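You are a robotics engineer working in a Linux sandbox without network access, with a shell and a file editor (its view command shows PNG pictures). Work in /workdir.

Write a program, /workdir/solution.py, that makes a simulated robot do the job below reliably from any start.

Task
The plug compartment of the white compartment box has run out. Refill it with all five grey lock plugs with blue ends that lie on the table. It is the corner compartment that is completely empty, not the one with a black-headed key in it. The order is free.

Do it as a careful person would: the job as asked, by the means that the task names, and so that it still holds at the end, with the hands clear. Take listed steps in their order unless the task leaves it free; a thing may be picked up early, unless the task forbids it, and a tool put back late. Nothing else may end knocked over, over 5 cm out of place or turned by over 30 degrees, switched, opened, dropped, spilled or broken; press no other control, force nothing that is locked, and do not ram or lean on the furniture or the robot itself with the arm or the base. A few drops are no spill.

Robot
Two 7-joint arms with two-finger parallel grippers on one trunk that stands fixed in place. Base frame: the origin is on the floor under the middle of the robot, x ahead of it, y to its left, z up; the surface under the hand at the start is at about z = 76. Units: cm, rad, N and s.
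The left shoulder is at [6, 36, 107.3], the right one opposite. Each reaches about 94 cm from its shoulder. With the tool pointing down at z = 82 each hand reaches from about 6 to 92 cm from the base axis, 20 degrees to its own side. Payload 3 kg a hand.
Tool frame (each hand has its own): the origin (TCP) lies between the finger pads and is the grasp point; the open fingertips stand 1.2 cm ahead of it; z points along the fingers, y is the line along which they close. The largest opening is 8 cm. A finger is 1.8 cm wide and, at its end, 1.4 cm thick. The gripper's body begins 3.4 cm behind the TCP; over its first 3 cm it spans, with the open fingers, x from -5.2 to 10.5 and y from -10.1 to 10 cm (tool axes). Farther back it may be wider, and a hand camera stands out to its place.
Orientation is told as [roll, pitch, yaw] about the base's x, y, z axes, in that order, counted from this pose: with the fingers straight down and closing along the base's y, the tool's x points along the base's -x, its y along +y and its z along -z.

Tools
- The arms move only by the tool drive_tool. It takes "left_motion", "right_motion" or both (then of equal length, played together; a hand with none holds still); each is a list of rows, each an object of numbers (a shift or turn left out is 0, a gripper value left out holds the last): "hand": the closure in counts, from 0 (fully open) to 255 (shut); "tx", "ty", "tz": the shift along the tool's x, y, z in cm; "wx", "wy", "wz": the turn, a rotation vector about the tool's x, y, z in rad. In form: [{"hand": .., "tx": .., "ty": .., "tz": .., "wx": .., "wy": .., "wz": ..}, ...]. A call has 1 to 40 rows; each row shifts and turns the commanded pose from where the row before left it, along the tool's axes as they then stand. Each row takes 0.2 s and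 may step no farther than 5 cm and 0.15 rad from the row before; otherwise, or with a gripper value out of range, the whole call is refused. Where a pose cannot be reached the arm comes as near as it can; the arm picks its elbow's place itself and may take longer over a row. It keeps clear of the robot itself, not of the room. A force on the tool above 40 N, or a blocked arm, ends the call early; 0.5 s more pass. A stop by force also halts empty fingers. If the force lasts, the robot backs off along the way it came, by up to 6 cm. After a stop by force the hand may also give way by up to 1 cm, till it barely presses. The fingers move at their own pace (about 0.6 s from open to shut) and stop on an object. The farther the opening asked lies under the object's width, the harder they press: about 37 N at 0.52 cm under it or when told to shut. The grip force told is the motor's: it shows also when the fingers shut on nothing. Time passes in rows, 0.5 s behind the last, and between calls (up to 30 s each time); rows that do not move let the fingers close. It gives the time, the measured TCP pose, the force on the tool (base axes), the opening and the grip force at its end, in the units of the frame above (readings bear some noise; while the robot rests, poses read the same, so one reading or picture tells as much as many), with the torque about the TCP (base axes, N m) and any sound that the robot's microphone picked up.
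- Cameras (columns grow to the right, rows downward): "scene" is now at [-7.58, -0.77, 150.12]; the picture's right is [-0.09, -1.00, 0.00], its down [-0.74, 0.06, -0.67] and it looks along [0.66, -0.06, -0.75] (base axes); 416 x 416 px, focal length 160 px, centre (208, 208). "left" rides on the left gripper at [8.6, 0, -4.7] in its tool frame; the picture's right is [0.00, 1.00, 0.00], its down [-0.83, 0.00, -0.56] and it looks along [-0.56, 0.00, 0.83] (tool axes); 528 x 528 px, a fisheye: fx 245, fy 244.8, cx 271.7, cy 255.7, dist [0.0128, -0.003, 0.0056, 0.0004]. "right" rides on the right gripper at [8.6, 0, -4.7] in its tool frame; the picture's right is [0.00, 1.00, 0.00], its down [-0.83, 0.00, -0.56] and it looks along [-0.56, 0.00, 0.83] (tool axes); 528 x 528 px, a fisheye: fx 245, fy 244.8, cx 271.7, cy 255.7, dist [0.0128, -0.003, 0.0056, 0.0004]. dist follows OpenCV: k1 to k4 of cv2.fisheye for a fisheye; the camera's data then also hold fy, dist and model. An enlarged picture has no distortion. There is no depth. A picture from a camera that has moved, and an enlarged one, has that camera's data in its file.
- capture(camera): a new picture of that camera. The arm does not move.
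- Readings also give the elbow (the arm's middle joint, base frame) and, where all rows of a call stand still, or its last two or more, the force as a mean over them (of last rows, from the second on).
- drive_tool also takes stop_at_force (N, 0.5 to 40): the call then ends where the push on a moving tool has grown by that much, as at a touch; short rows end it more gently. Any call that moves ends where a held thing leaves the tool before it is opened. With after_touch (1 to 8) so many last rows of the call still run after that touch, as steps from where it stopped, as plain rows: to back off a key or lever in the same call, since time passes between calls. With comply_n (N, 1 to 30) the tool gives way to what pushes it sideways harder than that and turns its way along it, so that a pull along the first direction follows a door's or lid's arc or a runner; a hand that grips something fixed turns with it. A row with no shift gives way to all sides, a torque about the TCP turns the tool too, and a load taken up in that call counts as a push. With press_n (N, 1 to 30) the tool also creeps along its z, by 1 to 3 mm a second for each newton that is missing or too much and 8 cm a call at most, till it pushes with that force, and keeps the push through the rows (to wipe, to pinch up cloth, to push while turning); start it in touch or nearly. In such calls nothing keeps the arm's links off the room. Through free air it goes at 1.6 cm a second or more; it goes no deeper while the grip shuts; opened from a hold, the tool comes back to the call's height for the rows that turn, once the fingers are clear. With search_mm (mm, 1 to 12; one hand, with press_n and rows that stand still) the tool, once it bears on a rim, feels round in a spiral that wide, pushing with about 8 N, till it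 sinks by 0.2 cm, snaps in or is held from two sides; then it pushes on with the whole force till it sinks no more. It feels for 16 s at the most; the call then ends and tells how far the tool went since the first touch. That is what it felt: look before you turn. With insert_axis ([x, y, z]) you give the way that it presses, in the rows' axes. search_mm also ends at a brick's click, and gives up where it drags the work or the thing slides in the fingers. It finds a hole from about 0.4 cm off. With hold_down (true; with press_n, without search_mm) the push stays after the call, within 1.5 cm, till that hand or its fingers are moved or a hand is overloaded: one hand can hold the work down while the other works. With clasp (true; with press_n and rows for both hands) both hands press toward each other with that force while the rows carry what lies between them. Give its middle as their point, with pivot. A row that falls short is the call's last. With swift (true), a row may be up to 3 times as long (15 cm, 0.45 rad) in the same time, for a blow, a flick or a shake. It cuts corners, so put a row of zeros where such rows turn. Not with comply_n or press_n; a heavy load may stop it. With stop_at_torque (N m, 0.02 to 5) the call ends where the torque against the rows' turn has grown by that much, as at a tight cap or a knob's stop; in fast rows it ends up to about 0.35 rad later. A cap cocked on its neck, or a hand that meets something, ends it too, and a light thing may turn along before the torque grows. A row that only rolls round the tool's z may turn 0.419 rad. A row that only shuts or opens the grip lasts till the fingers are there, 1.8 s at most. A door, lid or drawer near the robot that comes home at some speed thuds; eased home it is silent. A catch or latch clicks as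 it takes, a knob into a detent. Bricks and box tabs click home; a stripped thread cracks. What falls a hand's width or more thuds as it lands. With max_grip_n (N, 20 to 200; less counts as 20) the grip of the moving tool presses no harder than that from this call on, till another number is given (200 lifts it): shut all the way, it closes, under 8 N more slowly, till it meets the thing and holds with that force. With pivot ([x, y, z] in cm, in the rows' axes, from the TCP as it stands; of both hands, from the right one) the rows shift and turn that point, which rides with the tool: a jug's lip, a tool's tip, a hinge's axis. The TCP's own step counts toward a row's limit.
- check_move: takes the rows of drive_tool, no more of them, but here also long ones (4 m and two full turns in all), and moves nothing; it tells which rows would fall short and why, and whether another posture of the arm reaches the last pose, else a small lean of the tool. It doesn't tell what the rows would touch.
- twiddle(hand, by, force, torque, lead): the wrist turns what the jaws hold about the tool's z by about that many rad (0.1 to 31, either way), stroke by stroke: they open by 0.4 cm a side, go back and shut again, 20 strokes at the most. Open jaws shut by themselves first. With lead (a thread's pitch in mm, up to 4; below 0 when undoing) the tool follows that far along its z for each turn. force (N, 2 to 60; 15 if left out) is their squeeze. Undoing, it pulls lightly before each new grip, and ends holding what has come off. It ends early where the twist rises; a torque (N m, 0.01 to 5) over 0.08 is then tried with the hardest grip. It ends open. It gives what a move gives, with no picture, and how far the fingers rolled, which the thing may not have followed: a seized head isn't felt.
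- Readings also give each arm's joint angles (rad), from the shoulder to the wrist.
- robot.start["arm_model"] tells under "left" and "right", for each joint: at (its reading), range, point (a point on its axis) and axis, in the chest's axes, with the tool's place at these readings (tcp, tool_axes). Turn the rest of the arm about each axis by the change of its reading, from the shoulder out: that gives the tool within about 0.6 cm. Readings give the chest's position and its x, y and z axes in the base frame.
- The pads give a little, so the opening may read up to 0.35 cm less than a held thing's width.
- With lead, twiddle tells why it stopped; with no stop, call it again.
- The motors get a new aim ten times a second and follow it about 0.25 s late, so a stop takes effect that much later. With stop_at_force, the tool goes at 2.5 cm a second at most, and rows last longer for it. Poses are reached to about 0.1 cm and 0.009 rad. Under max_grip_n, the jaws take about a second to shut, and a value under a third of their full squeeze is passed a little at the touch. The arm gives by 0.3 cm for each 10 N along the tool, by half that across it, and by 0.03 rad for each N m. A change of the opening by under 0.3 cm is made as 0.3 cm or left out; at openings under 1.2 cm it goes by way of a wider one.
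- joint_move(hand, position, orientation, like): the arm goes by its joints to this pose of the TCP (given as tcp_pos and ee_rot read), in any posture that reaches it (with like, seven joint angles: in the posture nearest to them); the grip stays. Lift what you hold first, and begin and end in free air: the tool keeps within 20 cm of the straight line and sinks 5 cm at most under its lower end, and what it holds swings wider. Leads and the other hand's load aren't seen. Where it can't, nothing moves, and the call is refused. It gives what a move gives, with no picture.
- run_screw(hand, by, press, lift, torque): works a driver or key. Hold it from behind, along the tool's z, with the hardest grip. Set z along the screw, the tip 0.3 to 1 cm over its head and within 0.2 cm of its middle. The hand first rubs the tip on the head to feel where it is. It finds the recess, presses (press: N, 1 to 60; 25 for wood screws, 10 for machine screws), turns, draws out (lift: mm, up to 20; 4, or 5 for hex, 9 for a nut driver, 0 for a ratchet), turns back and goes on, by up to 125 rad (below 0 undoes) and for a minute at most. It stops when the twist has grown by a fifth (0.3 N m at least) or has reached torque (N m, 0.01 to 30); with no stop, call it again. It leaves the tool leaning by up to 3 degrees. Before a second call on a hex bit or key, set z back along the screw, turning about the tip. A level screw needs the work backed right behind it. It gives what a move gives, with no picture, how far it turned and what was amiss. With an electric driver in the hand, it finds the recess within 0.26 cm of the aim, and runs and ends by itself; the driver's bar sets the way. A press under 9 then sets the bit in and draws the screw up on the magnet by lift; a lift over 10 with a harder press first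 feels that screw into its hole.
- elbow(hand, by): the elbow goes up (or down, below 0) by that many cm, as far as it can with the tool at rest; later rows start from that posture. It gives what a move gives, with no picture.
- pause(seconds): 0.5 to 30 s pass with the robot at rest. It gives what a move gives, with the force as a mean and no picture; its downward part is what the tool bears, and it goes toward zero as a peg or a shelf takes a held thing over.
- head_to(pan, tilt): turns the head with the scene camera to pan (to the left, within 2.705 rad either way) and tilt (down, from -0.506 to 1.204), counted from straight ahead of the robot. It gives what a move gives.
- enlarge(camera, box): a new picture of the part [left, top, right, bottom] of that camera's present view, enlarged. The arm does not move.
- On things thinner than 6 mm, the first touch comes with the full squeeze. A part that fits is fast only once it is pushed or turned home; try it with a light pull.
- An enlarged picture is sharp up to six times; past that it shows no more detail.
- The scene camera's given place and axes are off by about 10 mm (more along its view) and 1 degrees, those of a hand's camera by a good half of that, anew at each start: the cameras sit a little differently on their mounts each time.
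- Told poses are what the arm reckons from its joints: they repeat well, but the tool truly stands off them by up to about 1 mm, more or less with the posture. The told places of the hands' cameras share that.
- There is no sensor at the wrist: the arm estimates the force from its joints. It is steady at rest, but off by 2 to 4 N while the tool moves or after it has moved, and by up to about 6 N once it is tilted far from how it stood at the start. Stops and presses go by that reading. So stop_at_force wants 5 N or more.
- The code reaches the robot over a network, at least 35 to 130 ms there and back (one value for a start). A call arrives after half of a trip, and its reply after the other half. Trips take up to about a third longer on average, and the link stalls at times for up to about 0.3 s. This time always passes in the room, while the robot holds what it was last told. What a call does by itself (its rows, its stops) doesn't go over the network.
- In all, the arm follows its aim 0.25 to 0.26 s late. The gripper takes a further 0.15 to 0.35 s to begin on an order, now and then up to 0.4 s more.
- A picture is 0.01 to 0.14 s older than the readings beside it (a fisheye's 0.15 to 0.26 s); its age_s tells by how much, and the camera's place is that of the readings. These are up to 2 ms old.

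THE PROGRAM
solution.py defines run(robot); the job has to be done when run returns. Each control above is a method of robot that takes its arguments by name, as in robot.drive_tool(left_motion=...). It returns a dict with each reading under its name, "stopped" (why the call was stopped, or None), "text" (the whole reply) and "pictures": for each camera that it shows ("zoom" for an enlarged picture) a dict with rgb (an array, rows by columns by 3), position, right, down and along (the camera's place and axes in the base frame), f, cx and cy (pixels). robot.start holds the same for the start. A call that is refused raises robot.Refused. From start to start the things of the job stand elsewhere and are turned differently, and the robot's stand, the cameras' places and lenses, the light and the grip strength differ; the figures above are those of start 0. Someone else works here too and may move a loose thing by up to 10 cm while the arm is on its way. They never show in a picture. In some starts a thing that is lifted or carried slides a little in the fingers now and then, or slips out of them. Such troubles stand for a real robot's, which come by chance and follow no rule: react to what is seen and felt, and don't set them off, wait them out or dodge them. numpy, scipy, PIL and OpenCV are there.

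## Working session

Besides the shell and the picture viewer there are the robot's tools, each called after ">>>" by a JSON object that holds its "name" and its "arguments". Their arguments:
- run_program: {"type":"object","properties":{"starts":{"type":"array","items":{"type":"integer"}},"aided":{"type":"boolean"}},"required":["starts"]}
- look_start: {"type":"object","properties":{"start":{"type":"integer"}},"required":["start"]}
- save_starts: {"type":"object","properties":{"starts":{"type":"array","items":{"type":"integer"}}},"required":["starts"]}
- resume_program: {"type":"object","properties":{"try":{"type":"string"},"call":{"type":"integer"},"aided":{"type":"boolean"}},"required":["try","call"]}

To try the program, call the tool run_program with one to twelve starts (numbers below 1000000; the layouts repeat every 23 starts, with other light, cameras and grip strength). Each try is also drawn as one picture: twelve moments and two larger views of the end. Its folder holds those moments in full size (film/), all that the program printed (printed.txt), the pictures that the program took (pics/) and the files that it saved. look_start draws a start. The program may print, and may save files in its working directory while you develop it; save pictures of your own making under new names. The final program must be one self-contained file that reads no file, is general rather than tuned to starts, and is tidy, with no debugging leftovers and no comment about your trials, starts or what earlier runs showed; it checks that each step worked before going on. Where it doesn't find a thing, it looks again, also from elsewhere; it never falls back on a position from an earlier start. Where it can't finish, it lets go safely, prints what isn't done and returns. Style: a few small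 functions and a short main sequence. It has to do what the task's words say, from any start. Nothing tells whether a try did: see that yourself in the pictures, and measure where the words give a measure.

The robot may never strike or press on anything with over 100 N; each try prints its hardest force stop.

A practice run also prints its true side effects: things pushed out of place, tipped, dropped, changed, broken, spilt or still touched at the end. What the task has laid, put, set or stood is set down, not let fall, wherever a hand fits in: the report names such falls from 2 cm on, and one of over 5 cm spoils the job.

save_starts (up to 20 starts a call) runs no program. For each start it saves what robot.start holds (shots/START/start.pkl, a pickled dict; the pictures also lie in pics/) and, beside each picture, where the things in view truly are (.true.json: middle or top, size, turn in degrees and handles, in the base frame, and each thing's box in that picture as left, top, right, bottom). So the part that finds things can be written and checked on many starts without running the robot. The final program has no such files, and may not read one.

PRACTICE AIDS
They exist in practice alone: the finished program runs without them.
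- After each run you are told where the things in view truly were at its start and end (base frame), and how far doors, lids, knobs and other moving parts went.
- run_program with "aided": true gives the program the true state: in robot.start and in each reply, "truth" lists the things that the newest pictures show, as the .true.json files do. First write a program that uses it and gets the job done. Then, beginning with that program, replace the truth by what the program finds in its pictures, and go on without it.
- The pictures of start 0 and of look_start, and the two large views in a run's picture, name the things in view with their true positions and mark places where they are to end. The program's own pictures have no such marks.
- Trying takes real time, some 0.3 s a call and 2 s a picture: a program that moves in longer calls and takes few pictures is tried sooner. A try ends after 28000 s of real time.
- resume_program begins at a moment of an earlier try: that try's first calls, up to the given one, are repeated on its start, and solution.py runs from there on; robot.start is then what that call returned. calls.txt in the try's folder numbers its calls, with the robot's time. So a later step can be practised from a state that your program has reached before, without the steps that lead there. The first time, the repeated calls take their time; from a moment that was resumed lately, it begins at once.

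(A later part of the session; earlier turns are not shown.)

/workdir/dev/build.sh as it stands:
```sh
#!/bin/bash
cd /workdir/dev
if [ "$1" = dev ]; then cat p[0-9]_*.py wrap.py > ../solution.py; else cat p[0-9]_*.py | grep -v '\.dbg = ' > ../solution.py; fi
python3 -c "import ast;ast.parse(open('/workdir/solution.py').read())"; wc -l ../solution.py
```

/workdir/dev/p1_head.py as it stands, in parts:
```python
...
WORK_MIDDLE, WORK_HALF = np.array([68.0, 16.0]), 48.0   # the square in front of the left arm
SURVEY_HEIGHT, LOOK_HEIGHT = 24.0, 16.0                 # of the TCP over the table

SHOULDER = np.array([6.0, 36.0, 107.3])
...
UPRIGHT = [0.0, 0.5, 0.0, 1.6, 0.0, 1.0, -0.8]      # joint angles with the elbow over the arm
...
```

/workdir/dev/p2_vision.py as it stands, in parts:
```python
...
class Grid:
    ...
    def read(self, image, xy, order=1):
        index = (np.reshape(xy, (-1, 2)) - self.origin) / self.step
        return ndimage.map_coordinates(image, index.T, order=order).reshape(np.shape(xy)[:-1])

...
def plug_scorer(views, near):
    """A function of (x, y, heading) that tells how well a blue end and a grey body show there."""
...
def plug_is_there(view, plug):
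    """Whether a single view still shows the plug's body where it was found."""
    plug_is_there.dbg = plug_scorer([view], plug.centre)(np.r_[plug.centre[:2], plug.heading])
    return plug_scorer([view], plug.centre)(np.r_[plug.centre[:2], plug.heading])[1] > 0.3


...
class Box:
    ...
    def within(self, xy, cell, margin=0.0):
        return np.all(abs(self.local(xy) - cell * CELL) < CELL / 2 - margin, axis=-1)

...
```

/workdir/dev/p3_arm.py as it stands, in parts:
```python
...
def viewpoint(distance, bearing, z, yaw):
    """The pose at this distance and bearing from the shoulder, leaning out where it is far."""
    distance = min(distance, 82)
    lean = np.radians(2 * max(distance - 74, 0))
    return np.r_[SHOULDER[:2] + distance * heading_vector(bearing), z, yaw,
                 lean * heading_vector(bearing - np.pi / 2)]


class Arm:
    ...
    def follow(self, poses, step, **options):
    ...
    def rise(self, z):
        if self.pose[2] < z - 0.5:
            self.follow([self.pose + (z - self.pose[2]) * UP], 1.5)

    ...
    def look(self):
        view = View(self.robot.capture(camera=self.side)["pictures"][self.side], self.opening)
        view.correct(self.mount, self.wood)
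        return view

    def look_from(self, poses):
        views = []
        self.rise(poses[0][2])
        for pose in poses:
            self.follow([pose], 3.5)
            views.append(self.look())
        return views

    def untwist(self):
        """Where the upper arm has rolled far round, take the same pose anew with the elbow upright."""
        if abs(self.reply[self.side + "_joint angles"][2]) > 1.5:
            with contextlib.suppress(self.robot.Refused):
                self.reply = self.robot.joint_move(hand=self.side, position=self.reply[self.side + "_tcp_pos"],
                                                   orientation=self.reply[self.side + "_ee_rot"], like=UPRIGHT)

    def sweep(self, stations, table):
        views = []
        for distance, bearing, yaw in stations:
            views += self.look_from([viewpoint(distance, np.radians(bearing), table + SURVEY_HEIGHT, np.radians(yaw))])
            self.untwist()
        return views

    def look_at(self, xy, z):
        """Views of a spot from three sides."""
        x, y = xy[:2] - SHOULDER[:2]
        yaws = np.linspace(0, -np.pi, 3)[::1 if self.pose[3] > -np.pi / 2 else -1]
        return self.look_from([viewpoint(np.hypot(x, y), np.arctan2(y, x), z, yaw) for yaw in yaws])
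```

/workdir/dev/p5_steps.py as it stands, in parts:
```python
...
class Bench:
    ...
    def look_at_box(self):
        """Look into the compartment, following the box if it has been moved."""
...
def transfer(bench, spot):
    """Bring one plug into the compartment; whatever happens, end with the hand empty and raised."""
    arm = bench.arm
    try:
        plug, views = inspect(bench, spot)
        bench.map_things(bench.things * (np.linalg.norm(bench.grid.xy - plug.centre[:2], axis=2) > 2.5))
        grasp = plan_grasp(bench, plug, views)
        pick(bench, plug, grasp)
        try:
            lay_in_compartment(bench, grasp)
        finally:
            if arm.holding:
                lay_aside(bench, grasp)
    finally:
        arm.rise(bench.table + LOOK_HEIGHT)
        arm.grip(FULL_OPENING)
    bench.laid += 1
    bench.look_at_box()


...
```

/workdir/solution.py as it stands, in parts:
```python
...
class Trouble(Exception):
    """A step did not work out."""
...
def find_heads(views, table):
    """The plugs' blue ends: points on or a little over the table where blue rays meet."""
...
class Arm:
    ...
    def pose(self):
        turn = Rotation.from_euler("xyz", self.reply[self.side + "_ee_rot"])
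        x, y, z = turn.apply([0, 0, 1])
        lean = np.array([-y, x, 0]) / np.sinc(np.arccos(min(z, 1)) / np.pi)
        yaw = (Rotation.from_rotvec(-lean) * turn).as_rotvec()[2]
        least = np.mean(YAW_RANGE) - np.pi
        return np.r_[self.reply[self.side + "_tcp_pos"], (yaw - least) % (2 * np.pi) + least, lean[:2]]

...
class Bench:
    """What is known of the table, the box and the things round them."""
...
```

```bash
cd /workdir/dev; python3 - <<'EOF'
s=open('p2_vision.py').read()
s=s.replace('''    """Whether a single view still shows the plug's body where it was found."""''','''    """Whether a single view still shows the plug where it was found."""''')
s=s.replace("    return plug_scorer([view], plug.centre)(np.r_[plug.centre[:2], plug.heading])[1] > 0.3",
            "    return sum(plug_scorer([view], plug.centre)(np.r_[plug.centre[:2], plug.heading])) > 0.65")
open('p2_vision.py','w').write(s)

s=open('p5_steps.py').read()
s=s.replace('''    bench.laid += 1
    bench.look_at_box()
''','''    released_at = arm.pose[:2]
    bench.look_at_box()
    if not bench.box.within(released_at, bench.cell):
        raise Trouble("the compartment is not where the plug was let go")
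    bench.laid += 1
''')
open('p5_steps.py','w').write(s)
EOF
./build.sh; cat ../solution.py | sed -n '560,830p'; awk 'length>120{print FILENAME": "FNR": "length}' ../solution.py; python3 -m pyflakes ../solution.py 2>&1 | head
```

```text
842 ../solution.py
        poses[:, 2] = deepest + np.minimum(raised, 0.3)
        pads_too_high = carried(points[points[:, 2] == FINGERTIP], poses)[..., 2].min(axis=1) > ground + 0.5
        cost = (penalty + abs(pitch) + 4 * abs(roll) + 0.4 * abs(shift) + 0.02 * abs(yaw + 2.5) + 0.5 * raised
                + 6 * np.maximum(raised - 0.3, 0) + 2.5 * crowding(fingertip_sweep(width, opening), poses, grid, others)
                + likeness(poses, bench.failed))
        cost[~reachable(poses) | pads_too_high | (raised > 1.5)] = np.inf
        options.append((cost.min(), poses[cost.argmin()], opening, width))
    cost, pose, opening, width = min(options, key=lambda option: option[0])
    if cost == np.inf:
        raise Trouble("the hand cannot get at this plug")
    axis = np.r_[heading_vector(pose[3] + (np.pi / 2 if width == PLUG_LENGTH else 0)), 0]
    load = (plug.centre - pose[:3] + np.outer(np.linspace(-0.5, 0.5, 7), PLUG_LENGTH * axis)) @ frames(pose)
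    return Grasp(pose, opening, width, load - [0, load[:, 1].mean(), 0])


def plan_release(bench, grasp, margin):
    """The pose that lays the plug lowest on a free part of the compartment, margin away from its walls."""
    box, middle, floor = bench.box, bench.box.middle(bench.cell), bench.table + FLOOR
    offsets = np.linspace(-2.5, 2.5, 11)
    options = lattice(offsets, offsets, box.angle % (np.pi / 2) + np.radians(np.arange(-315, 46, 15)),
                      np.radians(np.arange(-32, 33, 4)), np.radians([-6, 0, 6]))
    poses = make_poses(place(options[:, :2], middle, box.angle), floor + 4, *options[:, 2:].T)
    poses = poses[reachable(poses) & box.within(carried(grasp.load, poses)[..., :2], bench.cell, margin).all(axis=1)]
    opening = grasp.width + RELEASE_GAP
    poses[:, 2] = np.maximum(least_height(hand_points(opening), poses, lambda xy: np.maximum(bench.heights(xy), floor)),
                             least_height(grasp.load, poses, lambda xy: floor + AXIS_HEIGHT - 0.1))
    drop = carried(grasp.load, poses)[..., 2].mean(axis=1) - floor - AXIS_HEIGHT
    usable = reachable(poses) & (drop < MAX_DROP)
    if not usable.any():
        raise Trouble("the plug cannot be set down in this grip")
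    poses, grid = poses[usable], Grid(middle, 8, 0.1)
    occupied = clutter(bench.cell_views, grid, floor + AXIS_HEIGHT) * box.within(grid.xy, bench.cell, 0.8)
    outline = np.vstack([grasp.load + [x, y, 0] for x, y in lattice([-0.3, 0.3], [-0.4, 0.4])])
    on_pile = sum(np.linalg.norm(box.local(poses[:, :2]) - pile, axis=1) < 1.6 for pile in bench.piles)
    cost = (1.5 * drop[usable] + 1.4 * crowding(outline, poses, grid, occupied) + 1.5 * on_pile
            + 0.6 * crowding(fingertip_sweep(grasp.width, opening), poses, grid, occupied)
            + 0.5 * np.linalg.norm(poses[:, 4:], axis=1) + 0.03 * abs(poses[:, 3] - grasp.pose[3])
            - 0.3 * np.linalg.norm(poses[:, :2] - middle, axis=1))
    return poses[cost.argmin()]


def plan_route(bench, grasp, start, goal):
    """A level arc from over start to over goal that passes over bare table where it can."""
    bends = (start[:2] + goal[:2]) / 2 + lattice(np.linspace(-30, 30, 13), np.linspace(-30, 30, 13))
    share = np.linspace(0, 1, 21)[:, None]
    routes = np.tile(start + share * (goal - start), (len(bends), 1, 1))
    routes[..., :2] = (1 - share) ** 2 * start[:2] + 2 * share * (1 - share) * bends[:, None] + share ** 2 * goal[:2]
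    routes[..., 2] = bench.table + RIM + 2
    lengths = np.linalg.norm(np.diff(routes[..., :2], axis=1), axis=2)
    too_far = ~reachable(routes.reshape(-1, 6)).reshape(len(bends), -1)
    route = routes[np.sum(lengths * (1 + 6 * bench.is_busy(routes[:, 1:, :2]) + 50 * too_far[:, 1:]), axis=1).argmin()]
    points = np.vstack([hand_points(grasp.width), grasp.load + [0, 0, AXIS_HEIGHT]])
    route[:, 2] = 1 + least_height(points, route, lambda xy: np.maximum(bench.heights(xy), bench.table + RIM)).max()
    return route


# ------------------------------------------------------------------ the job

class Bench:
    """What is known of the table, the box and the things round them."""

    def __init__(self, arm):
        self.arm, self.grid = arm, Grid(WORK_MIDDLE, WORK_HALF, 0.3)
        self.table = self.bare = None                   # the table's height and a bare spot on it
        self.box = self.cell = self.cell_views = None   # the box, its plug compartment and views into that
        self.things = self.tall = self.busy = None      # height maps of the other things
        self.loose = None                               # the blue ends outside the compartment
        self.failed, self.piles = [], []                # grasps that did not work, high spots in the box
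        self.laid = 0

    def calibrate(self, views):
        """Find the table's colour, feel its height at a bare spot and fit the camera's mounting."""
        arm, pairs = self.arm, match_table(views, TABLE_GUESS)
        if len(pairs) < 30:
            raise Trouble("the table's surface is not made out")
        arm.wood = np.median([view.logs[60:300, 120:420] for view in views], axis=(0, 1, 2))
        mount, flat = fit_mount(views, pairs, TABLE_GUESS)
        for view in views:
            view.correct(mount, arm.wood)
        room = ndimage.distance_transform_edt(carve(views, self.grid, TABLE_GUESS) == 0) * self.grid.step
        off_centre = np.linalg.norm(flat - np.median(flat, axis=0), axis=1)
        near = np.linalg.norm(flat - SHOULDER[:2], axis=1) < 70
        self.bare = flat[np.argmax(near * np.minimum(self.grid.read(room, flat), 11) - 0.05 * off_centre)]
        touch = np.r_[self.bare, TABLE_GUESS + FINGERTIP, 0, 0, 0]
        arm.move(touch + LOOK_HEIGHT * UP, touch + 3 * UP)
        left = arm.lower(touch - 2 * UP)
        self.table = arm.pose[2] - FINGERTIP
        arm.rise(self.table + LOOK_HEIGHT)
        if not 0.4 < left < 3.6:
            raise Trouble("the table is not felt")
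        arm.mount = fit_mount(views, pairs, self.table)[0]
        for view in views:
            view.correct(arm.mount, arm.wood)

    def survey(self, wide):
        """Look over the table for the box, the other things and the loose plugs, the farthest first."""
        self.loose = None
        views = self.arm.sweep(SURVEY + WIDER_SURVEY * wide, self.table or TABLE_GUESS)
        if self.box is None:
            self.calibrate(views)
        self.locate_box(views, WORK_MIDDLE, WORK_HALF)
        self.map_things(carve(views, self.grid, self.table) * ~self.box.covers(self.grid.xy, 3))
        self.look_at_box()
        heads = [head for head in find_heads(views, self.table) if not self.box.within(head[:2], self.cell)]
        self.loose = sorted(heads, key=lambda head: -np.linalg.norm(head - SHOULDER))

    def map_things(self, things):
        self.things = things
        self.tall = ndimage.maximum_filter(np.where(things > 2.6, things, 0), 7)
        self.busy = ndimage.maximum_filter(things, 17)

    def locate_box(self, views, centre, half):
        """Find the box; the first time, also which of its corner compartments is the empty one."""
        box = find_box(views, self.table, centre, half)
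        if box is None:
            raise Trouble("the box is not found")
        if self.box is None:
            contents = np.nan_to_num([fullness(views, box, cell) for cell in CORNERS], nan=np.inf)
            if contents.min() > 0.04:
                raise Trouble("no corner compartment is seen to be empty")
            self.cell = CORNERS[contents.argmin()]
        elif np.cos(box.angle - self.box.angle) < 0:
            box.angle += np.pi
        self.box = box

    def look_at_box(self):
        """Look into the compartment, following the box if it has been moved."""
        for _ in range(3):
            middle = self.box.middle(self.cell)
            self.cell_views = self.arm.look_at(middle, self.table + LOOK_HEIGHT + 3)
            self.locate_box(self.cell_views, self.box.centre, 30)
            if np.linalg.norm(self.box.middle(self.cell) - middle) < 2:
                return
        raise Trouble("the box does not stay in its place")

    def heights(self, xy):
        """The height that the hand has to stay above."""
        return self.table + np.where(self.box.on_wall(xy, 0.35), RIM + 0.2, self.grid.read(self.tall, xy, 0))

    def is_busy(self, xy):
        """Where a plug that slipped would fall among other things."""
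        return (self.grid.read(self.busy, xy, 0) > 0) | (self.box.covers(xy, 1) & ~self.box.within(xy, self.cell))


def inspect(bench, spot):
    """The plug outside the compartment that lies nearest to the spot, and close views of it."""
    for _ in range(3):
        views = bench.arm.look_at(spot, bench.table + LOOK_HEIGHT)
        heads = [head for head in find_heads(views, bench.table)
                 if np.linalg.norm(head[:2] - spot[:2]) < 14 and not bench.box.within(head[:2], bench.cell)]
        plugs = [plug for plug in (fit_plug(views, head, bench.table) for head in heads) if plug]
        if not plugs:
            break
        plug = min(plugs, key=lambda plug: np.linalg.norm(plug.centre - spot))
        if np.linalg.norm(plug.centre - spot) < 4:
            return plug, views
        spot = plug.centre
    raise Trouble("no plug is seen where one was")


def pick(bench, plug, grasp):
    """Take the plug, after a last look that it still lies as it did."""
    arm, axis = bench.arm, frames(grasp.pose)[:, 2]
    hover = grasp.pose + np.r_[7 * axis / axis[2], 0, 0, 0]
    arm.grip(grasp.opening)
    arm.move(hover + (arm.pose[2] - hover[2]) * UP, hover)
    if not plug_is_there(arm.look(), plug):
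        raise Trouble("the plug has moved")
    arm.move(grasp.pose + 5 * UP)
    if arm.lower(grasp.pose) < 0.4:
        arm.grip(0)
        if arm.holding and abs(arm.opening - grasp.width) < 0.45:
            return
        arm.grip(grasp.opening)
    bench.failed.append(grasp.pose)
    raise Trouble("the plug was not gripped")


def carry(bench, grasp, goal):
    """Bring the plug to over the goal."""
    arm = bench.arm
    route = plan_route(bench, grasp, arm.pose, goal)
    arm.rise(route[0, 2])
    if arm.holding:
        arm.move(*route[1:], step=2.5)
    if not arm.holding:
        raise Trouble("the plug has slipped out")


def set_down(bench, pose):
    """Lower the plug and let go of it; False if the way down is blocked."""
    arm, above = bench.arm, bench.arm.pose
    left = arm.lower(pose)
    if not arm.holding:
        raise Trouble("the plug has slipped out")
    if left > AXIS_HEIGHT:
        bench.piles.append(bench.box.local(pose[:2]))
    if left <= MAX_PILE:
        arm.grip(arm.opening + RELEASE_GAP)
    arm.rise(above[2])
    return left <= MAX_PILE


def lay_in_compartment(bench, grasp):
    """Carry the plug to the compartment and set it down; where that fails, look at the box anew."""
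    for setbacks in range(4):
        pose = plan_release(bench, grasp, 0.6 + 0.4 * setbacks)
        carry(bench, grasp, pose)
        if (setbacks > 0 or box_is_there(bench.arm.look(), bench.box)) and set_down(bench, pose):
            return
        bench.look_at_box()
    raise Trouble("the way into the compartment is blocked")


def lay_aside(bench, grasp):
    """Set the plug down on the bare table, where it can be taken anew."""
    arm = bench.arm
    try:
        carry(bench, grasp, np.r_[bench.bare, 0, grasp.pose[3], 0, 0])
    finally:
        if arm.holding:
            arm.lower(arm.pose + (bench.table + FINGERTIP + 0.15 - arm.pose[2]) * UP)
            arm.grip(arm.opening + RELEASE_GAP)


def transfer(bench, spot):
    """Bring one plug into the compartment; whatever happens, end with the hand empty and raised."""
    arm = bench.arm
    try:
        plug, views = inspect(bench, spot)
        bench.map_things(bench.things * (np.linalg.norm(bench.grid.xy - plug.centre[:2], axis=2) > 2.5))
        grasp = plan_grasp(bench, plug, views)
        pick(bench, plug, grasp)
        try:
            lay_in_compartment(bench, grasp)
        finally:
            if arm.holding:
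                lay_aside(bench, grasp)
    finally:
        arm.rise(bench.table + LOOK_HEIGHT)
        arm.grip(FULL_OPENING)
    released_at = arm.pose[:2]
    bench.look_at_box()
    if not bench.box.within(released_at, bench.cell):
        raise Trouble("the compartment is not where the plug was let go")
    bench.laid += 1


def attempt(step, *arguments):
    """Run a step, and tell if it does not work out; the next round looks anew."""
    try:
        step(*arguments)
    except Trouble as trouble:
        print(f"The step '{step.__name__}' failed: {trouble}.")


def report(bench):
    if bench.loose == [] and bench.laid >= PLUGS:
        print(f"Done: all {PLUGS} plugs are in the compartment.")
    elif bench.loose == []:
        print(f"Not confirmed: {bench.laid} of {PLUGS} plugs were set down, and no other is seen outside.")
    elif bench.loose:
        print(f"Not done: {bench.laid} of {PLUGS} plugs were set down; the last survey still showed plugs near",
              [np.round(head[:2]).tolist() for head in bench.loose])
    else:
        print(f"Not confirmed: {bench.laid} of {PLUGS} plugs were set down, and the last survey failed.")


def run(robot):
    attempt(Arm(robot, "right").move, PARKED)
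    bench, wide, idle = Bench(Arm(robot, "left")), False, 0
python3.13: No module named pyflakes
```

```bash
cd /workdir/dev; python3 - <<'EOF'
import ast,re,collections
src=open('../solution.py').read(); t=ast.parse(src)
uses=collections.Counter(re.findall(r'\w+',src))
names=set()
for n in ast.walk(t):
    if isinstance(n,(ast.FunctionDef,ast.ClassDef)): names.add(n.name)
    if isinstance(n,ast.Name) and isinstance(n.ctx,ast.Store): names.add(n.id)
    if isinstance(n,ast.Attribute) and isinstance(n.ctx,ast.Store): names.add(n.attr)
    if isinstance(n,ast.alias): names.add(n.asname or n.name)
print('unused',[n for n in names if uses[n]<2]); print('dbg' in src)
ns={}; exec(src,ns); import numpy as np
try: print(ns['least_height'](ns['hand_points'](2),np.zeros((0,6)),lambda xy:np.zeros(xy.shape[:-1])), ns['reachable'](np.zeros((0,6))), ns['carried'](np.zeros((7,3)),np.zeros((0,6)))[...,2].mean(axis=1))
except Exception as e: print('ERR',repr(e))
EOF
cat > inject2.py <<'EOF'


# ---- fault injection
N = [0]
_release, _survey0 = plan_release, Bench.survey
def plan_release(bench, grasp, margin):
    N[0] += 1
    if N[0] in (1, 3): raise Trouble('injected')
    return _release(bench, grasp, margin)
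def survey(bench, wide): return _survey0(bench, True)
Bench.survey = survey
_set0 = set_down
def set_down(bench, pose):
    plan_release.dbg = plan_release.__dict__.get('dbg', (0, 0))
    return _set0(bench, pose)
EOF
./build.sh dev; cat inject2.py >> ../solution.py
```

```text
unused ['run']
False
[] [] []
922 ../solution.py
```

>>> {"name": "run_program", "arguments": {"starts": [34,40]}}

```text
start 34: the program ran to its end; ended at 824 s after 388 calls; force stops 0; side effects: none; picture: runs/016_start34/film.png
truly, at the start (base frame, cm): lock plug middle [89.6, 51.0, 76.7], turned 169.0 degrees; full plug compartment top [81.5, 14.8, 76.3], turned 91.0 degrees; lock plug middle [83.4, 35.6, 76.7], turned 30.0 degrees; lock plug middle [48.4, 39.9, 76.7], turned -78.0 degrees; lock plug middle [57.8, 3.4, 76.7], turned 149.0 degrees; lock plug middle [56.1, 19.2, 76.7], turned -174.0 degrees; second key middle [51.8, 40.4, 76.4], turned to 5.3 degrees (shut -150.0, open 150.0); second key middle [55.9, 42.8, 77.2], turned to -37.2 degrees (shut -150.0, open 150.0); second key middle [56.7, 39.2, 77.3], turned to 52.3 degrees (shut -150.0, open 150.0); key pair middle [60.4, 39.3, 78.2], turned -49.0 degrees; key pair middle [55.8, 44.6, 76.5], turned 28.0 degrees; second key middle [55.5, 41.4, 76.3], turned to -49.4 degrees (shut -150.0, open 150.0); key pair middle [62.4, 41.4, 79.4], turned 172.0 degrees; key pair middle [57.7, 36.1, 76.3], turned -62.0 degrees; key middle [58.9, 39.5, 77.5], turned -149.0 degrees; key pair middle [57.5, 42.3, 76.6], turned -151.0 degrees
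truly, at the end (base frame, cm): lock plug middle [83.8, 14.8, 77.0], turned -164.0 degrees; full plug compartment top [81.5, 14.8, 76.3], turned 91.0 degrees; lock plug middle [80.8, 16.9, 77.0], turned 90.0 degrees; lock plug middle [82.0, 12.5, 77.0], turned 2.0 degrees; lock plug middle [82.6, 16.8, 77.0], turned -104.0 degrees; lock plug middle [79.4, 14.8, 77.0], turned 165.0 degrees; compartment box middle [77.1, 5.7, 78.4], turned 91.0 degrees; high-window wafer middle [80.9, -2.5, 76.4], turned 17.0 degrees; centre-window wafer middle [78.4, -3.1, 76.4], turned -45.0 degrees; raised-window wafer middle [79.6, -3.4, 76.4], turned 53.0 degrees; key middle [63.2, 17.5, 76.3], turned -102.0 degrees; key middle [84.7, -3.0, 76.6], turned 90.0 degrees; key pair middle [75.5, 33.3, 76.4], turned -4.0 degrees; key ring middle [72.2, 34.4, 76.4], turned to -39.6 degrees (shut -150.0, open 150.0); second key middle [76.4, 37.9, 76.9], turned to 51.1 degrees (shut -150.0, open 150.0); key middle [75.4, 37.6, 76.3], turned -173.0 degrees
truly, parts that move: second key turns from -150 (shut) to 150 (open) degrees: 5.3 at the start, 5.3 to 5.3 on the way, 5.3 at the end; second key turns from -150 (shut) to 150 (open) degrees: -37.2 at the start, -37.2 to -37.2 on the way, -37.2 at the end; second key turns from -150 (shut) to 150 (open) degrees: 52.3 at the start, 52.3 to 52.3 on the way, 52.3 at the end; second key turns from -150 (shut) to 150 (open) degrees: -49.4 at the start, -49.4 to -49.4 on the way, -49.4 at the end; second key turns from -150 (shut) to 150 (open) degrees: -3.5 at the start, -3.5 to -3.5 on the way, -3.5 at the end; second key turns from -150 (shut) to 150 (open) degrees: 37.5 at the start, 37.5 to 37.5 on the way, 37.5 at the end; key ring turns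 from -150 (shut) to 150 (open) degrees: 30.6 at the start, -44.2 to 30.6 on the way, -39.6 at the end; second key turns from -150 (shut) to 150 (open) degrees: -2.8 at the start, -2.8 to -2.8 on the way, -2.8 at the end
S 139/153 [0.39 0.39 0.29] tab 76.08 box0.72 full [0.78 0.99 0.13 0.93] cell [81.65 14.77] heads [91.  50.6 77.1] [82.2 34.9 76.9] [59.1  2.7 77. ] [57.6 19.3 77. ] [48.2 41.3 77. ]
  !follow 162/172 [87.08 51.38 84.67 -3.33 -0.07 -0.36] [-0.01 -0.24  7.43  0.32  0.02  0.01]  2.68 [-2.854, -1.107, 2.286, 1.117, 1.056, 0.967, -3.643]
The step 'transfer' failed: the hand did not arrive: out of reach.
P 194/204 [83.52 35.54 76.75] 209 q [77.43 -2.64  0.   -0.  ] 2.7 c0.0 hov0.4/1.3 e0.10 w 1.14 
The step 'transfer' failed: injected.
P 252/328 [57.87  3.33 76.75] 330 q [77.43 -3.66 -0.    0.  ] 2.7 c0.0 hov1.0/1.5 e0.03 w 1.14 
  D [0.46 2.01] [77.68 -1.81  0.   -0.  ] c-0.6 d-0.1 rim0.62 left0.05 True
P 319/572 [56.2  19.18 76.75] 6 q [77.43 -3.04  0.   -0.  ] 2.7 c0.0 hov1.0/1.5 e0.08 w 1.14 
The step 'transfer' failed: injected.
P 372/773 [48.51 39.87 76.75] 102 q [77.48 -2.94 -0.01  0.05] 4.7 c0.9 hov0.8/0.9 e0.09 w 3.25 
  D [ 0.04 -2.5 ] [78.78 -1.56  0.    0.  ] c0.9 d1.0 rim0.37 left-0.04 True
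S 518/1410 [0.39 0.39 0.29] tab 76.08 box0.71 full [0.78 0.99 0.13 0.93] cell [81.64 14.8 ] heads [91.1 50.6 77. ] [48.5 10.5 78. ] [46.   9.8 77. ]
P 548/1528 [89.64 50.97 76.75] 349 q [77.67 -3.34 -0.07 -0.36] 2.7 c0.4 hov0.9/1.7 e0.07 w 1.14 
  D [2.5  0.05] [78.17 -2.86  0.06 -0.2 ] c0.2 d0.2 rim0.37 left0.10 True
P 614/1790 [47.06 10.45 77.88] 3 q [78.56 -3.08  0.   -0.  ] 2.7 c0.2 hov0.9/0.9 e0.07 w 1.14 
  D [-2.   -0.04] [77.68 -3.38 -0.    0.  ] c-0.2 d-0.1 rim0.57 left0.19 True
P 679/1948 [47.16 10.74 76.75] 207 q [77.43 -2.67  0.   -0.  ] 2.7 c0.0 hov0.5/1.4 e0.03 w 1.14 
  D [-0.54  1.99] [77.68 -1.55  0.    0.  ] c2.1 d-0.1 rim0.51 left1.26 True
S 824/2159 [0.39 0.39 0.29] tab 76.08 box0.73 full [0.78 0.99 0.13 0.93] cell [81.63 14.8 ] heads
Done: all 5 plugs are in the compartment.

start 40: the program ran to its end; ended at 990 s after 470 calls; force stops 0; side effects: none; picture: runs/016_start40/film.png
truly, at the start (base frame, cm): lock plug middle [90.8, 16.3, 76.7], turned 104.0 degrees; full plug compartment top [81.5, -0.2, 76.3], turned 91.0 degrees; lock plug middle [78.2, 12.5, 76.7], turned 91.0 degrees; lock plug middle [83.2, 17.0, 76.7], turned 95.0 degrees; lock plug middle [51.2, -9.6, 76.7], turned 173.0 degrees; lock plug middle [57.4, 4.7, 76.7], turned -53.0 degrees; key pair middle [62.4, 26.4, 79.4], turned 172.0 degrees; second key middle [67.5, 27.6, 79.4], turned to 47.5 degrees (shut -150.0, open 150.0); second key middle [64.6, 28.7, 78.7], turned to 37.5 degrees (shut -150.0, open 150.0); key ring middle [65.9, 25.8, 78.8], turned to -6.8 degrees (shut -150.0, open 150.0); key pair middle [66.5, 27.0, 78.9], turned -111.0 degrees; key pair middle [60.4, 24.3, 78.2], turned -49.0 degrees; key pair middle [68.7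, 33.3, 79.0], turned 83.0 degrees; second key middle [64.8, 30.5, 78.0], turned to -44.7 degrees (shut -150.0, open 150.0); second key middle [68.2, 25.6, 78.4], turned to 19.4 degrees (shut -150.0, open 150.0); key pair middle [65.9, 25.5, 77.6], turned -46.0 degrees
truly, at the end (base frame, cm): lock plug middle [78.8, 0.0, 77.5], turned -177.0 degrees; full plug compartment top [81.5, -0.1, 76.3], turned 92.0 degrees; lock plug middle [81.3, -1.9, 77.9], turned -75.0 degrees; lock plug middle [80.9, 1.5, 77.0], turned 92.0 degrees; lock plug middle [83.9, 1.6, 77.0], turned 11.0 degrees; lock plug middle [83.4, -1.9, 77.0], turned -59.0 degrees; compartment box middle [77.1, -9.2, 78.4], turned 92.0 degrees; key middle [63.2, 2.5, 76.3], turned -102.0 degrees; key pair middle [75.5, 18.4, 76.4], turned -4.0 degrees; raised-window wafer middle [79.6, -18.3, 76.4], turned 53.0 degrees; key middle [84.8, -17.8, 76.6], turned 90.0 degrees; key ring middle [72.2, 19.4, 76.4], turned to -39.6 degrees (shut -150.0, open 150.0); second key middle [76.4, 23.0, 76.9], turned to 51.1 degrees (shut -150.0, open 150.0); second key middle [70.2, 20.5, 76.3], turned to 32.5 degrees (shut -150.0, open 150.0); second key middle [69.0, 20.5, 76.9], turned to 24.1 degrees (shut -150.0, open 150.0); key middle [75.4, 22.6, 76.3], turned -173.0 degrees
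truly, parts that move: second key turns from -150 (shut) to 150 (open) degrees: 47.5 at the start, 47.5 to 47.5 on the way, 47.5 at the end; second key turns from -150 (shut) to 150 (open) degrees: 37.5 at the start, 37.5 to 37.5 on the way, 37.5 at the end; key ring turns from -150 (shut) to 150 (open) degrees: -6.8 at the start, -42 to 23.6 on the way, -39.6 at the end; second key turns from -150 (shut) to 150 (open) degrees: -44.7 at the start, -44.7 to -44.7 on the way, -44.7 at the end; second key turns from -150 (shut) to 150 (open) degrees: 19.4 at the start, 19.4 to 19.4 on the way, 19.4 at the end; second key turns from -150 (shut) to 150 (open) degrees: 52.3 at the start, 52.3 to 52.3 on the way, 52.3 at the end; key ring turns from -150 (shut) to 150 (open) degrees: 30.6 at the start, 30.6 to 30.6 on the way, 30.6 at the end; key ring turns from -150 (shut) to 150 (open) degrees: 0.6 at the start, 0.6 to 0.6 on the way, 0.6 at the end
S 140/154 [-0.24 -0.29 -0.01] tab 75.98 box0.52 full [0.74 1.04 0.16 0.93] cell [81.46  0.04] heads [91.  14.8 77. ] [83.2 15.5 77. ] [78.1 11.  76.9] [52.6 -9.7 76.8] [56.5  5.9 76.7]
P 176/186 [90.65 16.38 76.65] 282 q [77.62 -3.1   0.02 -0.52] 4.7 c1.6 hov0.9/1.1 e0.07 w 3.26 
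The step 'transfer' failed: injected.
P 230/308 [83.09 17.08 76.65] 275 q [77.33 -1.48  0.    0.  ] 2.7 c0.0 hov0.6/1.3 e0.15 w 1.12 
  D [-0.55  1.99] [78.14 -1.55 -0.42 -0.01] c0.7 d0.6 rim0.37 left0.08 True
P 297/547 [78.04 12.64 76.65] 272 q [77.33 -1.54  0.    0.  ] 2.7 c0.0 hov0.6/1.1 e0.09 w 1.12 
The step 'transfer' failed: injected.
P 346/739 [51.15 -9.43 76.65] 353 q [77.38 -3.26 -0.01 -0.05] 2.7 c0.1 hov0.9/1.4 e0.18 w 1.12 
  D [1.97 1.05] [78.88  0.29  0.12 -0.4 ] c1.9 d1.3 rim0.37 left-0.22 True
P 414/1021 [57.28  4.9  76.65] 127 q [77.33 -0.93  0.    0.  ] 2.7 c0.0 hov1.0/1.4 e0.19 w 1.14 
  rim low 0.15400746326572848
  D [ 1.53 -1.47] [78.69 -1.03 -0.36 -0.22] c2.3 d1.1 rim0.15 left-0.07 True
S 595/1820 [-0.24 -0.29 -0.01] tab 75.98 box0.67 full [0.74 1.04 0.16 0.93] cell [81.42 -0.01] heads [104.4  20.3  80.9] [46.2 11.8 76.6]
The step 'transfer' failed: no plug is seen where one was.
P 642/1989 [46.99 12.85 76.65] 270 q [77.33 -3.14 -0.    0.  ] 4.7 c0.8 hov0.8/0.4 e0.07 w 3.25 
  D [ 0.51 -0.49] [78.48 -3.9  -0.19 -0.2 ] c4.1 d0.9 rim0.71 left0.53 True
S 798/2451 [-0.24 -0.29 -0.01] tab 75.98 box0.68 full [0.74 1.04 0.16 0.93] cell [81.45  0.05] heads [45.6 12.  76.8]
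P 831/2537 [45.43 13.34 76.65] 276 q [77.33 -1.46  0.    0.  ] 2.7 c0.0 hov0.3/1.2 e0.09 w 1.16 
  D [-2.5  -0.06] [77.89  0.03  0.   -0.14] c2.3 d0.3 rim0.42 left0.66 True
S 990/2765 [-0.24 -0.29 -0.01] tab 75.98 box0.67 full [0.74 1.04 0.16 0.93] cell [81.45  0.02] heads
Done: all 5 plugs are in the compartment.
```

```bash
cd /workdir/dev; python3 - <<'EOF'
s=open('p3_arm.py').read()
old=s[s.index("    def look_from(self"):s.index("    def look_at(self")]
new='''    def untwist(self):
        """Where the upper arm has rolled far round, bring the elbow upright, with the hand well up."""
        if abs(self.reply[self.side + "_joint angles"][2]) > 1.5:
            pose = self.pose
            self.rise(pose[2] + 8)
            with contextlib.suppress(self.robot.Refused):
                self.reply = self.robot.joint_move(hand=self.side, position=self.reply[self.side + "_tcp_pos"],
                                                   orientation=self.reply[self.side + "_ee_rot"], like=UPRIGHT)
            self.follow([pose], 3.5)

    def look_from(self, poses):
        views = []
        self.rise(poses[0][2])
        for pose in poses:
            self.follow([pose], 3.5)
            self.untwist()
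            views.append(self.look())
        return views

    def sweep(self, stations, table):
        return self.look_from([viewpoint(distance, np.radians(bearing), table + SURVEY_HEIGHT, np.radians(yaw))
                               for distance, bearing, yaw in stations])

'''
s=s.replace(old,new)
open('p3_arm.py','w').write(s)

s=open('p5_steps.py').read()
s=s.replace('''        heads = [head for head in find_heads(views, self.table) if not self.box.within(head[:2], self.cell)]
''','''        heads = [head for head in find_heads(views, self.table)
                 if np.linalg.norm(head - SHOULDER) < SEARCH_RANGE and not self.box.within(head[:2], self.cell)]
''')
open('p5_steps.py','w').write(s)

s=open('p1_head.py').read()
s=s.replace('''SURVEY_HEIGHT, LOOK''','''SEARCH_RANGE = 100.0                                    # from the shoulder
SURVEY_HEIGHT, LOOK''')
open('p1_head.py','w').write(s)
EOF
cat p1_head.py; ./build.sh; awk 'length>120{print FILENAME": "FNR": "length}' ../solution.py; grep -c dbg ../solution.py; cp ../solution.py final_v1.py
```

```text
"""Refill the empty corner compartment of the box with the five blue-ended lock plugs.

The left hand does the work and sees with its own camera. Lengths are in cm and angles in rad.
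A pose is [x, y, z, yaw, lean about x, lean about y] of the TCP in the base frame, counted from
the fingers pointing straight down.
"""
import contextlib
import itertools
from collections import namedtuple

import cv2
import numpy as np
from scipy import ndimage
from scipy.optimize import least_squares, minimize
from scipy.spatial.transform import Rotation

PLUGS = 5
PLUG_LENGTH, PLUG_WIDTH = 3.3, 1.15
AXIS_HEIGHT = 0.67              # of a lying plug, over what it lies on
HEAD_OFFSET = 1.45              # from a plug's middle to the middle of its blue end

CELL = np.array([8.97, 9.55])   # pitch of the box's 3 x 2 compartments, along and across
WALL, RIM, FLOOR = 0.35, 4.8, 0.3
CORNERS = np.array([[-1, -0.5], [-1, 0.5], [1, -0.5], [1, 0.5]])    # in pitches from its middle

TABLE_GUESS = 76.0
WORK_MIDDLE, WORK_HALF = np.array([68.0, 16.0]), 48.0   # the square in front of the left arm
SEARCH_RANGE = 100.0                                    # from the shoulder
SURVEY_HEIGHT, LOOK_HEIGHT = 24.0, 16.0                 # of the TCP over the table

SHOULDER = np.array([6.0, 36.0, 107.3])
WRIST_BEHIND, WRIST_ASIDE = 20.7, 8.8   # the wrist joint, from the TCP
MAX_STRETCH = 71.4                      # shoulder to wrist
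YAW_RANGE = (-4.0, 0.9)
UPRIGHT = [0.0, 0.5, 0.0, 1.6, 0.0, 1.0, -0.8]      # joint angles with the elbow over the arm
PARKED = np.array([38.0, -55.0, 108.0, 0.0, 0.0, 0.0])
FULL_OPENING, FINGERTIP = 8.0, 1.2
TOUCH_FORCE = 6.0
RELEASE_GAP = 0.7
MAX_DROP = 1.8
MAX_PILE = 1.7                          # what may lie under a plug that is let go
MAX_ROUNDS, MAX_IDLE_ROUNDS = 10, 4
DOWN = np.diag([-1.0, 1.0, -1.0])
UP = np.array([0.0, 0.0, 1.0, 0.0, 0.0, 0.0])

# Stations of a survey: distance from the shoulder, bearing and yaw in degrees.
SURVEY = [(50, 15, 0), (50, -20, 0), (62, -45, 0), (78, -30, 0), (80, -10, 0), (80, 10, 0), (78, -8, -90),
          (78, 8, -180), (78, -12, -180), (80, -32, -180), (66, -42, -180), (58, -10, -180), (52, -38, -90)]
WIDER_SURVEY = [(38, -60, -90), (36, -20, -90), (38, 20, -45), (45, 45, 30), (66, 30, 30), (80, 22, -30),
                (66, 8, -90), (82, 0, -135), (82, -20, -135), (82, -42, -90), (74, -55, -135), (56, -58, -180),
                (66, -28, -135), (45, -35, -180), (45, 5, -180), (66, 22, -135)]

# Ways to take a plug: the hand's turn from it in degrees, the opening, the width held, a penalty.
GRIPS = [(0, 2.7, PLUG_WIDTH, 0.0), (0, 2.0, PLUG_WIDTH, 0.3),
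         (15, 2.7, PLUG_WIDTH, 0.25), (-15, 2.7, PLUG_WIDTH, 0.25),
         (30, 3.2, PLUG_WIDTH, 0.6), (-30, 3.2, PLUG_WIDTH, 0.6),
         (90, 4.7, PLUG_LENGTH, 0.6), (90, 4.0, PLUG_LENGTH, 0.9),
         (80, 4.7, PLUG_LENGTH, 0.9), (100, 4.7, PLUG_LENGTH, 0.9)]

Plug = namedtuple("Plug", "centre heading")
Grasp = namedtuple("Grasp", "pose opening width load")  # load: the plug's axis in the tool frame


class Trouble(Exception):
    """A step did not work out."""


845 ../solution.py
0
```

>>> {"name": "run_program", "arguments": {"starts": [1012,1013,1014,1015,1016,1017,1018,1019,1020,1021,1022,1023]}}

```text
start 1012: the program ran to its end; ended at 488 s after 216 calls; force stops 0; side effects: none; picture: runs/017_start1012/film.png
truly, at the start (base frame, cm): lock plug middle [86.4, 17.7, 76.7], turned -106.0 degrees; full plug compartment top [81.5, 4.8, 76.3], turned 91.0 degrees; lock plug middle [77.0, 17.7, 76.7], turned 87.0 degrees; lock plug middle [53.2, 2.8, 76.7], turned 148.0 degrees; lock plug middle [47.2, -8.0, 76.7], turned -100.0 degrees; lock plug middle [60.7, 18.3, 76.7], turned 121.0 degrees; key pair middle [62.4, 31.4, 79.4], turned 172.0 degrees; second key middle [64.6, 33.7, 78.7], turned to 37.5 degrees (shut -150.0, open 150.0); key middle [64.7, 37.3, 78.0], turned -31.0 degrees; key ring middle [57.7, 31.5, 77.6], turned to 30.6 degrees (shut -150.0, open 150.0); second key middle [55.9, 32.8, 77.2], turned to -37.2 degrees (shut -150.0, open 150.0); key pair middle [60.4, 29.3, 78.2], turned -49.0 degrees; second key middle [67.5, 32.6, 79.4], turned to 47.5 degrees (shut -150.0, open 150.0); second key middle [64.8, 35.5, 78.0], turned to -44.7 degrees (shut -150.0, open 150.0); second key middle [56.9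, 41.5, 76.6], turned to -3.5 degrees (shut -150.0, open 150.0); key pair middle [68.7, 38.3, 79.0], turned 83.0 degrees
truly, at the end (base frame, cm): lock plug middle [81.1, 6.0, 77.0], turned -87.0 degrees; full plug compartment top [81.5, 4.8, 76.3], turned 91.0 degrees; lock plug middle [83.9, 4.3, 77.0], turned -29.0 degrees; lock plug middle [81.0, 2.2, 77.0], turned -90.0 degrees; lock plug middle [78.6, 4.9, 77.0], turned -179.0 degrees; lock plug middle [81.0, 6.8, 78.3], turned 92.0 degrees; compartment box middle [77.1, -4.3, 78.4], turned 91.0 degrees; high-window wafer middle [88.2, 10.8, 76.3], turned -99.0 degrees; raised-window wafer middle [79.6, -13.4, 76.4], turned 53.0 degrees; key middle [63.2, 7.5, 76.3], turned -102.0 degrees; key middle [84.8, -13.0, 76.6], turned 90.0 degrees; key pair middle [75.5, 23.4, 76.4], turned -4.0 degrees; key ring middle [72.2, 24.4, 76.4], turned to -39.6 degrees (shut -150.0, open 150.0); second key middle [76.4, 28.0, 76.9], turned to 51.1 degrees (shut -150.0, open 150.0); key middle [75.4, 27.6, 76.3], turned -173.0 degrees; second key middle [70.2, 25.5, 76.3], turned to 32.5 degrees (shut -150.0, open 150.0)
truly, parts that move: second key turns from -150 (shut) to 150 (open) degrees: 37.5 at the start, 37.5 to 37.5 on the way, 37.5 at the end; key ring turns from -150 (shut) to 150 (open) degrees: 30.6 at the start, -40.8 to 30.6 on the way, -39.6 at the end; second key turns from -150 (shut) to 150 (open) degrees: -37.2 at the start, -37.2 to -37.2 on the way, -37.2 at the end; second key turns from -150 (shut) to 150 (open) degrees: 47.5 at the start, 47.5 to 47.5 on the way, 47.5 at the end; second key turns from -150 (shut) to 150 (open) degrees: -44.7 at the start, -44.7 to -44.7 on the way, -44.7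 at the end; second key turns from -150 (shut) to 150 (open) degrees: -3.5 at the start, -3.5 to -3.5 on the way, -3.5 at the end; second key turns from -150 (shut) to 150 (open) degrees: 3.8 at the start, 3.8 to 3.8 on the way, 3.8 at the end; second key turns from -150 (shut) to 150 (open) degrees: 52.3 at the start, 52.3 to 52.3 on the way, 52.3 at the end
Done: all 5 plugs are in the compartment.

start 1013: the program ran to its end; ended at 482 s after 212 calls; force stops 0; side effects: none; picture: runs/017_start1013/film.png
truly, at the start (base frame, cm): lock plug middle [91.4, 24.1, 76.7], turned -179.0 degrees; lock plug middle [63.5, 6.8, 76.7], turned 62.0 degrees; lock plug middle [56.6, 25.3, 76.7], turned 15.0 degrees; lock plug middle [65.1, -9.2, 76.7], turned -27.0 degrees; lock plug middle [53.3, -5.9, 76.7], turned -133.0 degrees; second key middle [56.8, 30.4, 76.4], turned to 5.3 degrees (shut -150.0, open 150.0); second key middle [61.7, 29.3, 77.3], turned to 52.3 degrees (shut -150.0, open 150.0); second key middle [60.9, 32.8, 77.2], turned to -37.2 degrees (shut -150.0, open 150.0); key ring middle [62.7, 31.5, 77.6], turned to 30.6 degrees (shut -150.0, open 150.0); key pair middle [65.4, 29.3, 78.2], turned -49.0 degrees; second key middle [60.4, 31.4, 76.3], turned to -49.4 degrees (shut -150.0, open 150.0); key pair middle [60.7, 34.6, 76.5], turned 28.0 degrees; key pair middle [62.7, 26.1, 76.3], turned -62.0 degrees; key middle [63.9, 29.5, 77.5], turned -149.0 degrees; key middle [61.9, 23.4, 76.3], turned 117.0 degrees; key pair middle [67.4, 31.5, 79.4], turned 172.0 degrees
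truly, at the end (base frame, cm): lock plug middle [84.8, 3.7, 77.0], turned 172.0 degrees; full plug compartment top [86.5, 4.8, 76.3], turned 91.0 degrees; lock plug middle [89.3, 3.6, 77.0], turned 167.0 degrees; lock plug middle [84.2, 5.1, 77.0], turned 3.0 degrees; lock plug middle [88.0, 6.1, 77.0], turned -164.0 degrees; lock plug middle [83.8, 7.5, 77.0], turned -173.0 degrees; compartment box middle [82.1, -4.3, 78.4], turned 91.0 degrees; high-window wafer middle [92.7, 7.4, 76.1], turned 1.0 degrees; high-window wafer middle [93.2, 8.1, 76.4], turned -32.0 degrees; high-window wafer middle [93.3, 9.3, 76.5], turned -92.0 degrees; high-window wafer middle [92.8, 9.7, 76.2], turned -52.0 degrees; high-window wafer middle [94.0, 6.6, 76.3], turned -119.0 degrees; high-window wafer middle [93.9, 7.4, 76.3], turned -135.0 degrees; high-window wafer middle [93.2, 10.8, 76.3], turned -99.0 degrees; high-window wafer middle [93.3, 10.4, 76.2], turned -64.0 degrees; high-window wafer middle [94.1, 9.4, 76.3], turned -144.0 degrees
truly, parts that move: second key turns from -150 (shut) to 150 (open) degrees: 5.3 at the start, 5.1 to 5.3 on the way, 5.1 at the end; second key turns from -150 (shut) to 150 (open) degrees: 52.3 at the start, 52.3 to 52.5 on the way, 52.5 at the end; second key turns from -150 (shut) to 150 (open) degrees: -37.2 at the start, -37.2 to -34 on the way, -34 at the end; key ring turns from -150 (shut) to 150 (open) degrees: 30.6 at the start, -42 to 30.6 on the way, -39.6 at the end; second key turns from -150 (shut) to 150 (open) degrees: -49.4 at the start, -49.4 to -49.4 on the way, -49.4 at the end; second key turns from -150 (shut) to 150 (open) degrees: -3.5 at the start, -3.5 to 51.1 on the way, 51.1 at the end; key ring turns from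 -150 (shut) to 150 (open) degrees: 30.6 at the start, 30.3 to 31.2 on the way, 30.3 at the end; key ring turns from -150 (shut) to 150 (open) degrees: 30.3 at the start, 30.3 to 30.3 on the way, 30.3 at the end
Done: all 5 plugs are in the compartment.

start 1014: the program ran to its end; ended at 500 s after 214 calls; force stops 1, the hardest at 40 N; side effects: none; picture: runs/017_start1014/film.png
truly, at the start (base frame, cm): lock plug middle [74.3, 20.2, 76.7], turned 163.0 degrees; full plug compartment top [81.5, 4.8, 76.3], turned 91.0 degrees; lock plug middle [57.5, 9.4, 76.7], turned 120.0 degrees; lock plug middle [53.7, 0.8, 76.7], turned -126.0 degrees; lock plug middle [57.8, -7.5, 76.7], turned -150.0 degrees; lock plug middle [50.9, -6.4, 76.7], turned 45.0 degrees; key middle [56.9, 23.3, 76.3], turned 117.0 degrees; second key middle [56.7, 29.2, 77.3], turned to 52.3 degrees (shut -150.0, open 150.0); key pair middle [60.4, 29.3, 78.2], turned -49.0 degrees; key ring middle [57.7, 31.5, 77.6], turned to 30.6 degrees (shut -150.0, open 150.0); key pair middle [57.7, 26.1, 76.3], turned -62.0 degrees; key pair middle [62.4, 31.4, 79.4], turned 172.0 degrees; key middle [61.0, 24.4, 77.0], turned 156.0 degrees; second key middle [51.8, 30.4, 76.4], turned to 5.3 degrees (shut -150.0, open 150.0); second key middle [55.9, 32.8, 77.2], turned to -37.2 degrees (shut -150.0, open 150.0); key middle [58.9, 29.5, 77.5], turned -149.0 degrees
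truly, at the end (base frame, cm): lock plug middle [81.1, 6.3, 77.0], turned -87.0 degrees; full plug compartment top [81.5, 4.8, 76.3], turned 91.0 degrees; lock plug middle [79.1, 4.9, 78.2], turned -179.0 degrees; lock plug middle [81.7, 2.4, 77.0], turned -74.0 degrees; lock plug middle [84.1, 4.6, 77.0], turned 155.0 degrees; high-window wafer middle [87.1, 8.2, 76.3], turned 89.0 degrees; high-window wafer middle [88.2, 8.0, 76.4], turned -32.0 degrees; high-window wafer middle [86.9, 9.1, 76.2], turned -75.0 degrees; high-window wafer middle [87.8, 7.4, 76.1], turned 1.0 degrees; high-window wafer middle [89.0, 6.5, 76.3], turned -119.0 degrees; high-window wafer middle [88.3, 9.2, 76.5], turned -92.0 degrees; high-window wafer middle [88.9, 7.4, 76.3], turned -135.0 degrees; compartment box middle [77.1, -4.3, 78.4], turned 91.0 degrees; high-window wafer middle [87.8, 9.7, 76.2], turned -52.0 degrees; high-window wafer middle [89.8, 6.3, 76.2], turned -135.0 degrees; high-window wafer middle [89.1, 9.3, 76.3], turned -144.0 degrees
truly, parts that move: second key turns from -150 (shut) to 150 (open) degrees: 52.3 at the start, 52.3 to 52.3 on the way, 52.3 at the end; key ring turns from -150 (shut) to 150 (open) degrees: 30.6 at the start, -40.8 to 30.6 on the way, -39.6 at the end; second key turns from -150 (shut) to 150 (open) degrees: 5.3 at the start, 5.3 to 5.3 on the way, 5.3 at the end; second key turns from -150 (shut) to 150 (open) degrees: -37.2 at the start, -37.2 to -37.2 on the way, -37.2 at the end; second key turns from -150 (shut) to 150 (open) degrees: -3.5 at the start, -3.5 to -3.5 on the way, -3.5 at the end; second key turns from -150 (shut) to 150 (open) degrees: 3.8 at the start, 3.8 to 3.8 on the way, 3.8 at the end; second key turns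 from -150 (shut) to 150 (open) degrees: -14 at the start, -14 to -14 on the way, -14 at the end; second key turns from -150 (shut) to 150 (open) degrees: 39.9 at the start, 39.9 to 39.9 on the way, 39.9 at the end
Done: all 5 plugs are in the compartment.

start 1015: the program ran to its end; ended at 496 s after 214 calls; force stops 0; side effects: none; picture: runs/017_start1015/film.png
truly, at the start (base frame, cm): lock plug middle [91.9, 26.2, 76.7], turned 22.0 degrees; full plug compartment top [81.5, 14.8, 76.3], turned 91.0 degrees; lock plug middle [52.6, 19.3, 76.7], turned 126.0 degrees; lock plug middle [81.5, 24.5, 76.7], turned -169.0 degrees; lock plug middle [60.3, 8.9, 76.7], turned 18.0 degrees; lock plug middle [47.3, 9.1, 76.7], turned -175.0 degrees; second key middle [55.9, 42.8, 77.2], turned to -37.2 degrees (shut -150.0, open 150.0); key ring middle [57.7, 41.5, 77.6], turned to 30.6 degrees (shut -150.0, open 150.0); key pair middle [60.4, 39.3, 78.2], turned -49.0 degrees; second key middle [56.7, 39.2, 77.3], turned to 52.3 degrees (shut -150.0, open 150.0); key pair middle [62.4, 41.4, 79.4], turned 172.0 degrees; second key middle [51.8, 40.4, 76.4], turned to 5.3 degrees (shut -150.0, open 150.0); key pair middle [55.8, 44.6, 76.5], turned 28.0 degrees; second key middle [55.5, 41.4, 76.3], turned to -49.4 degrees (shut -150.0, open 150.0); key middle [57.1, 49.1, 76.3], turned 24.0 degrees; key middle [58.9, 39.5, 77.5], turned -149.0 degrees
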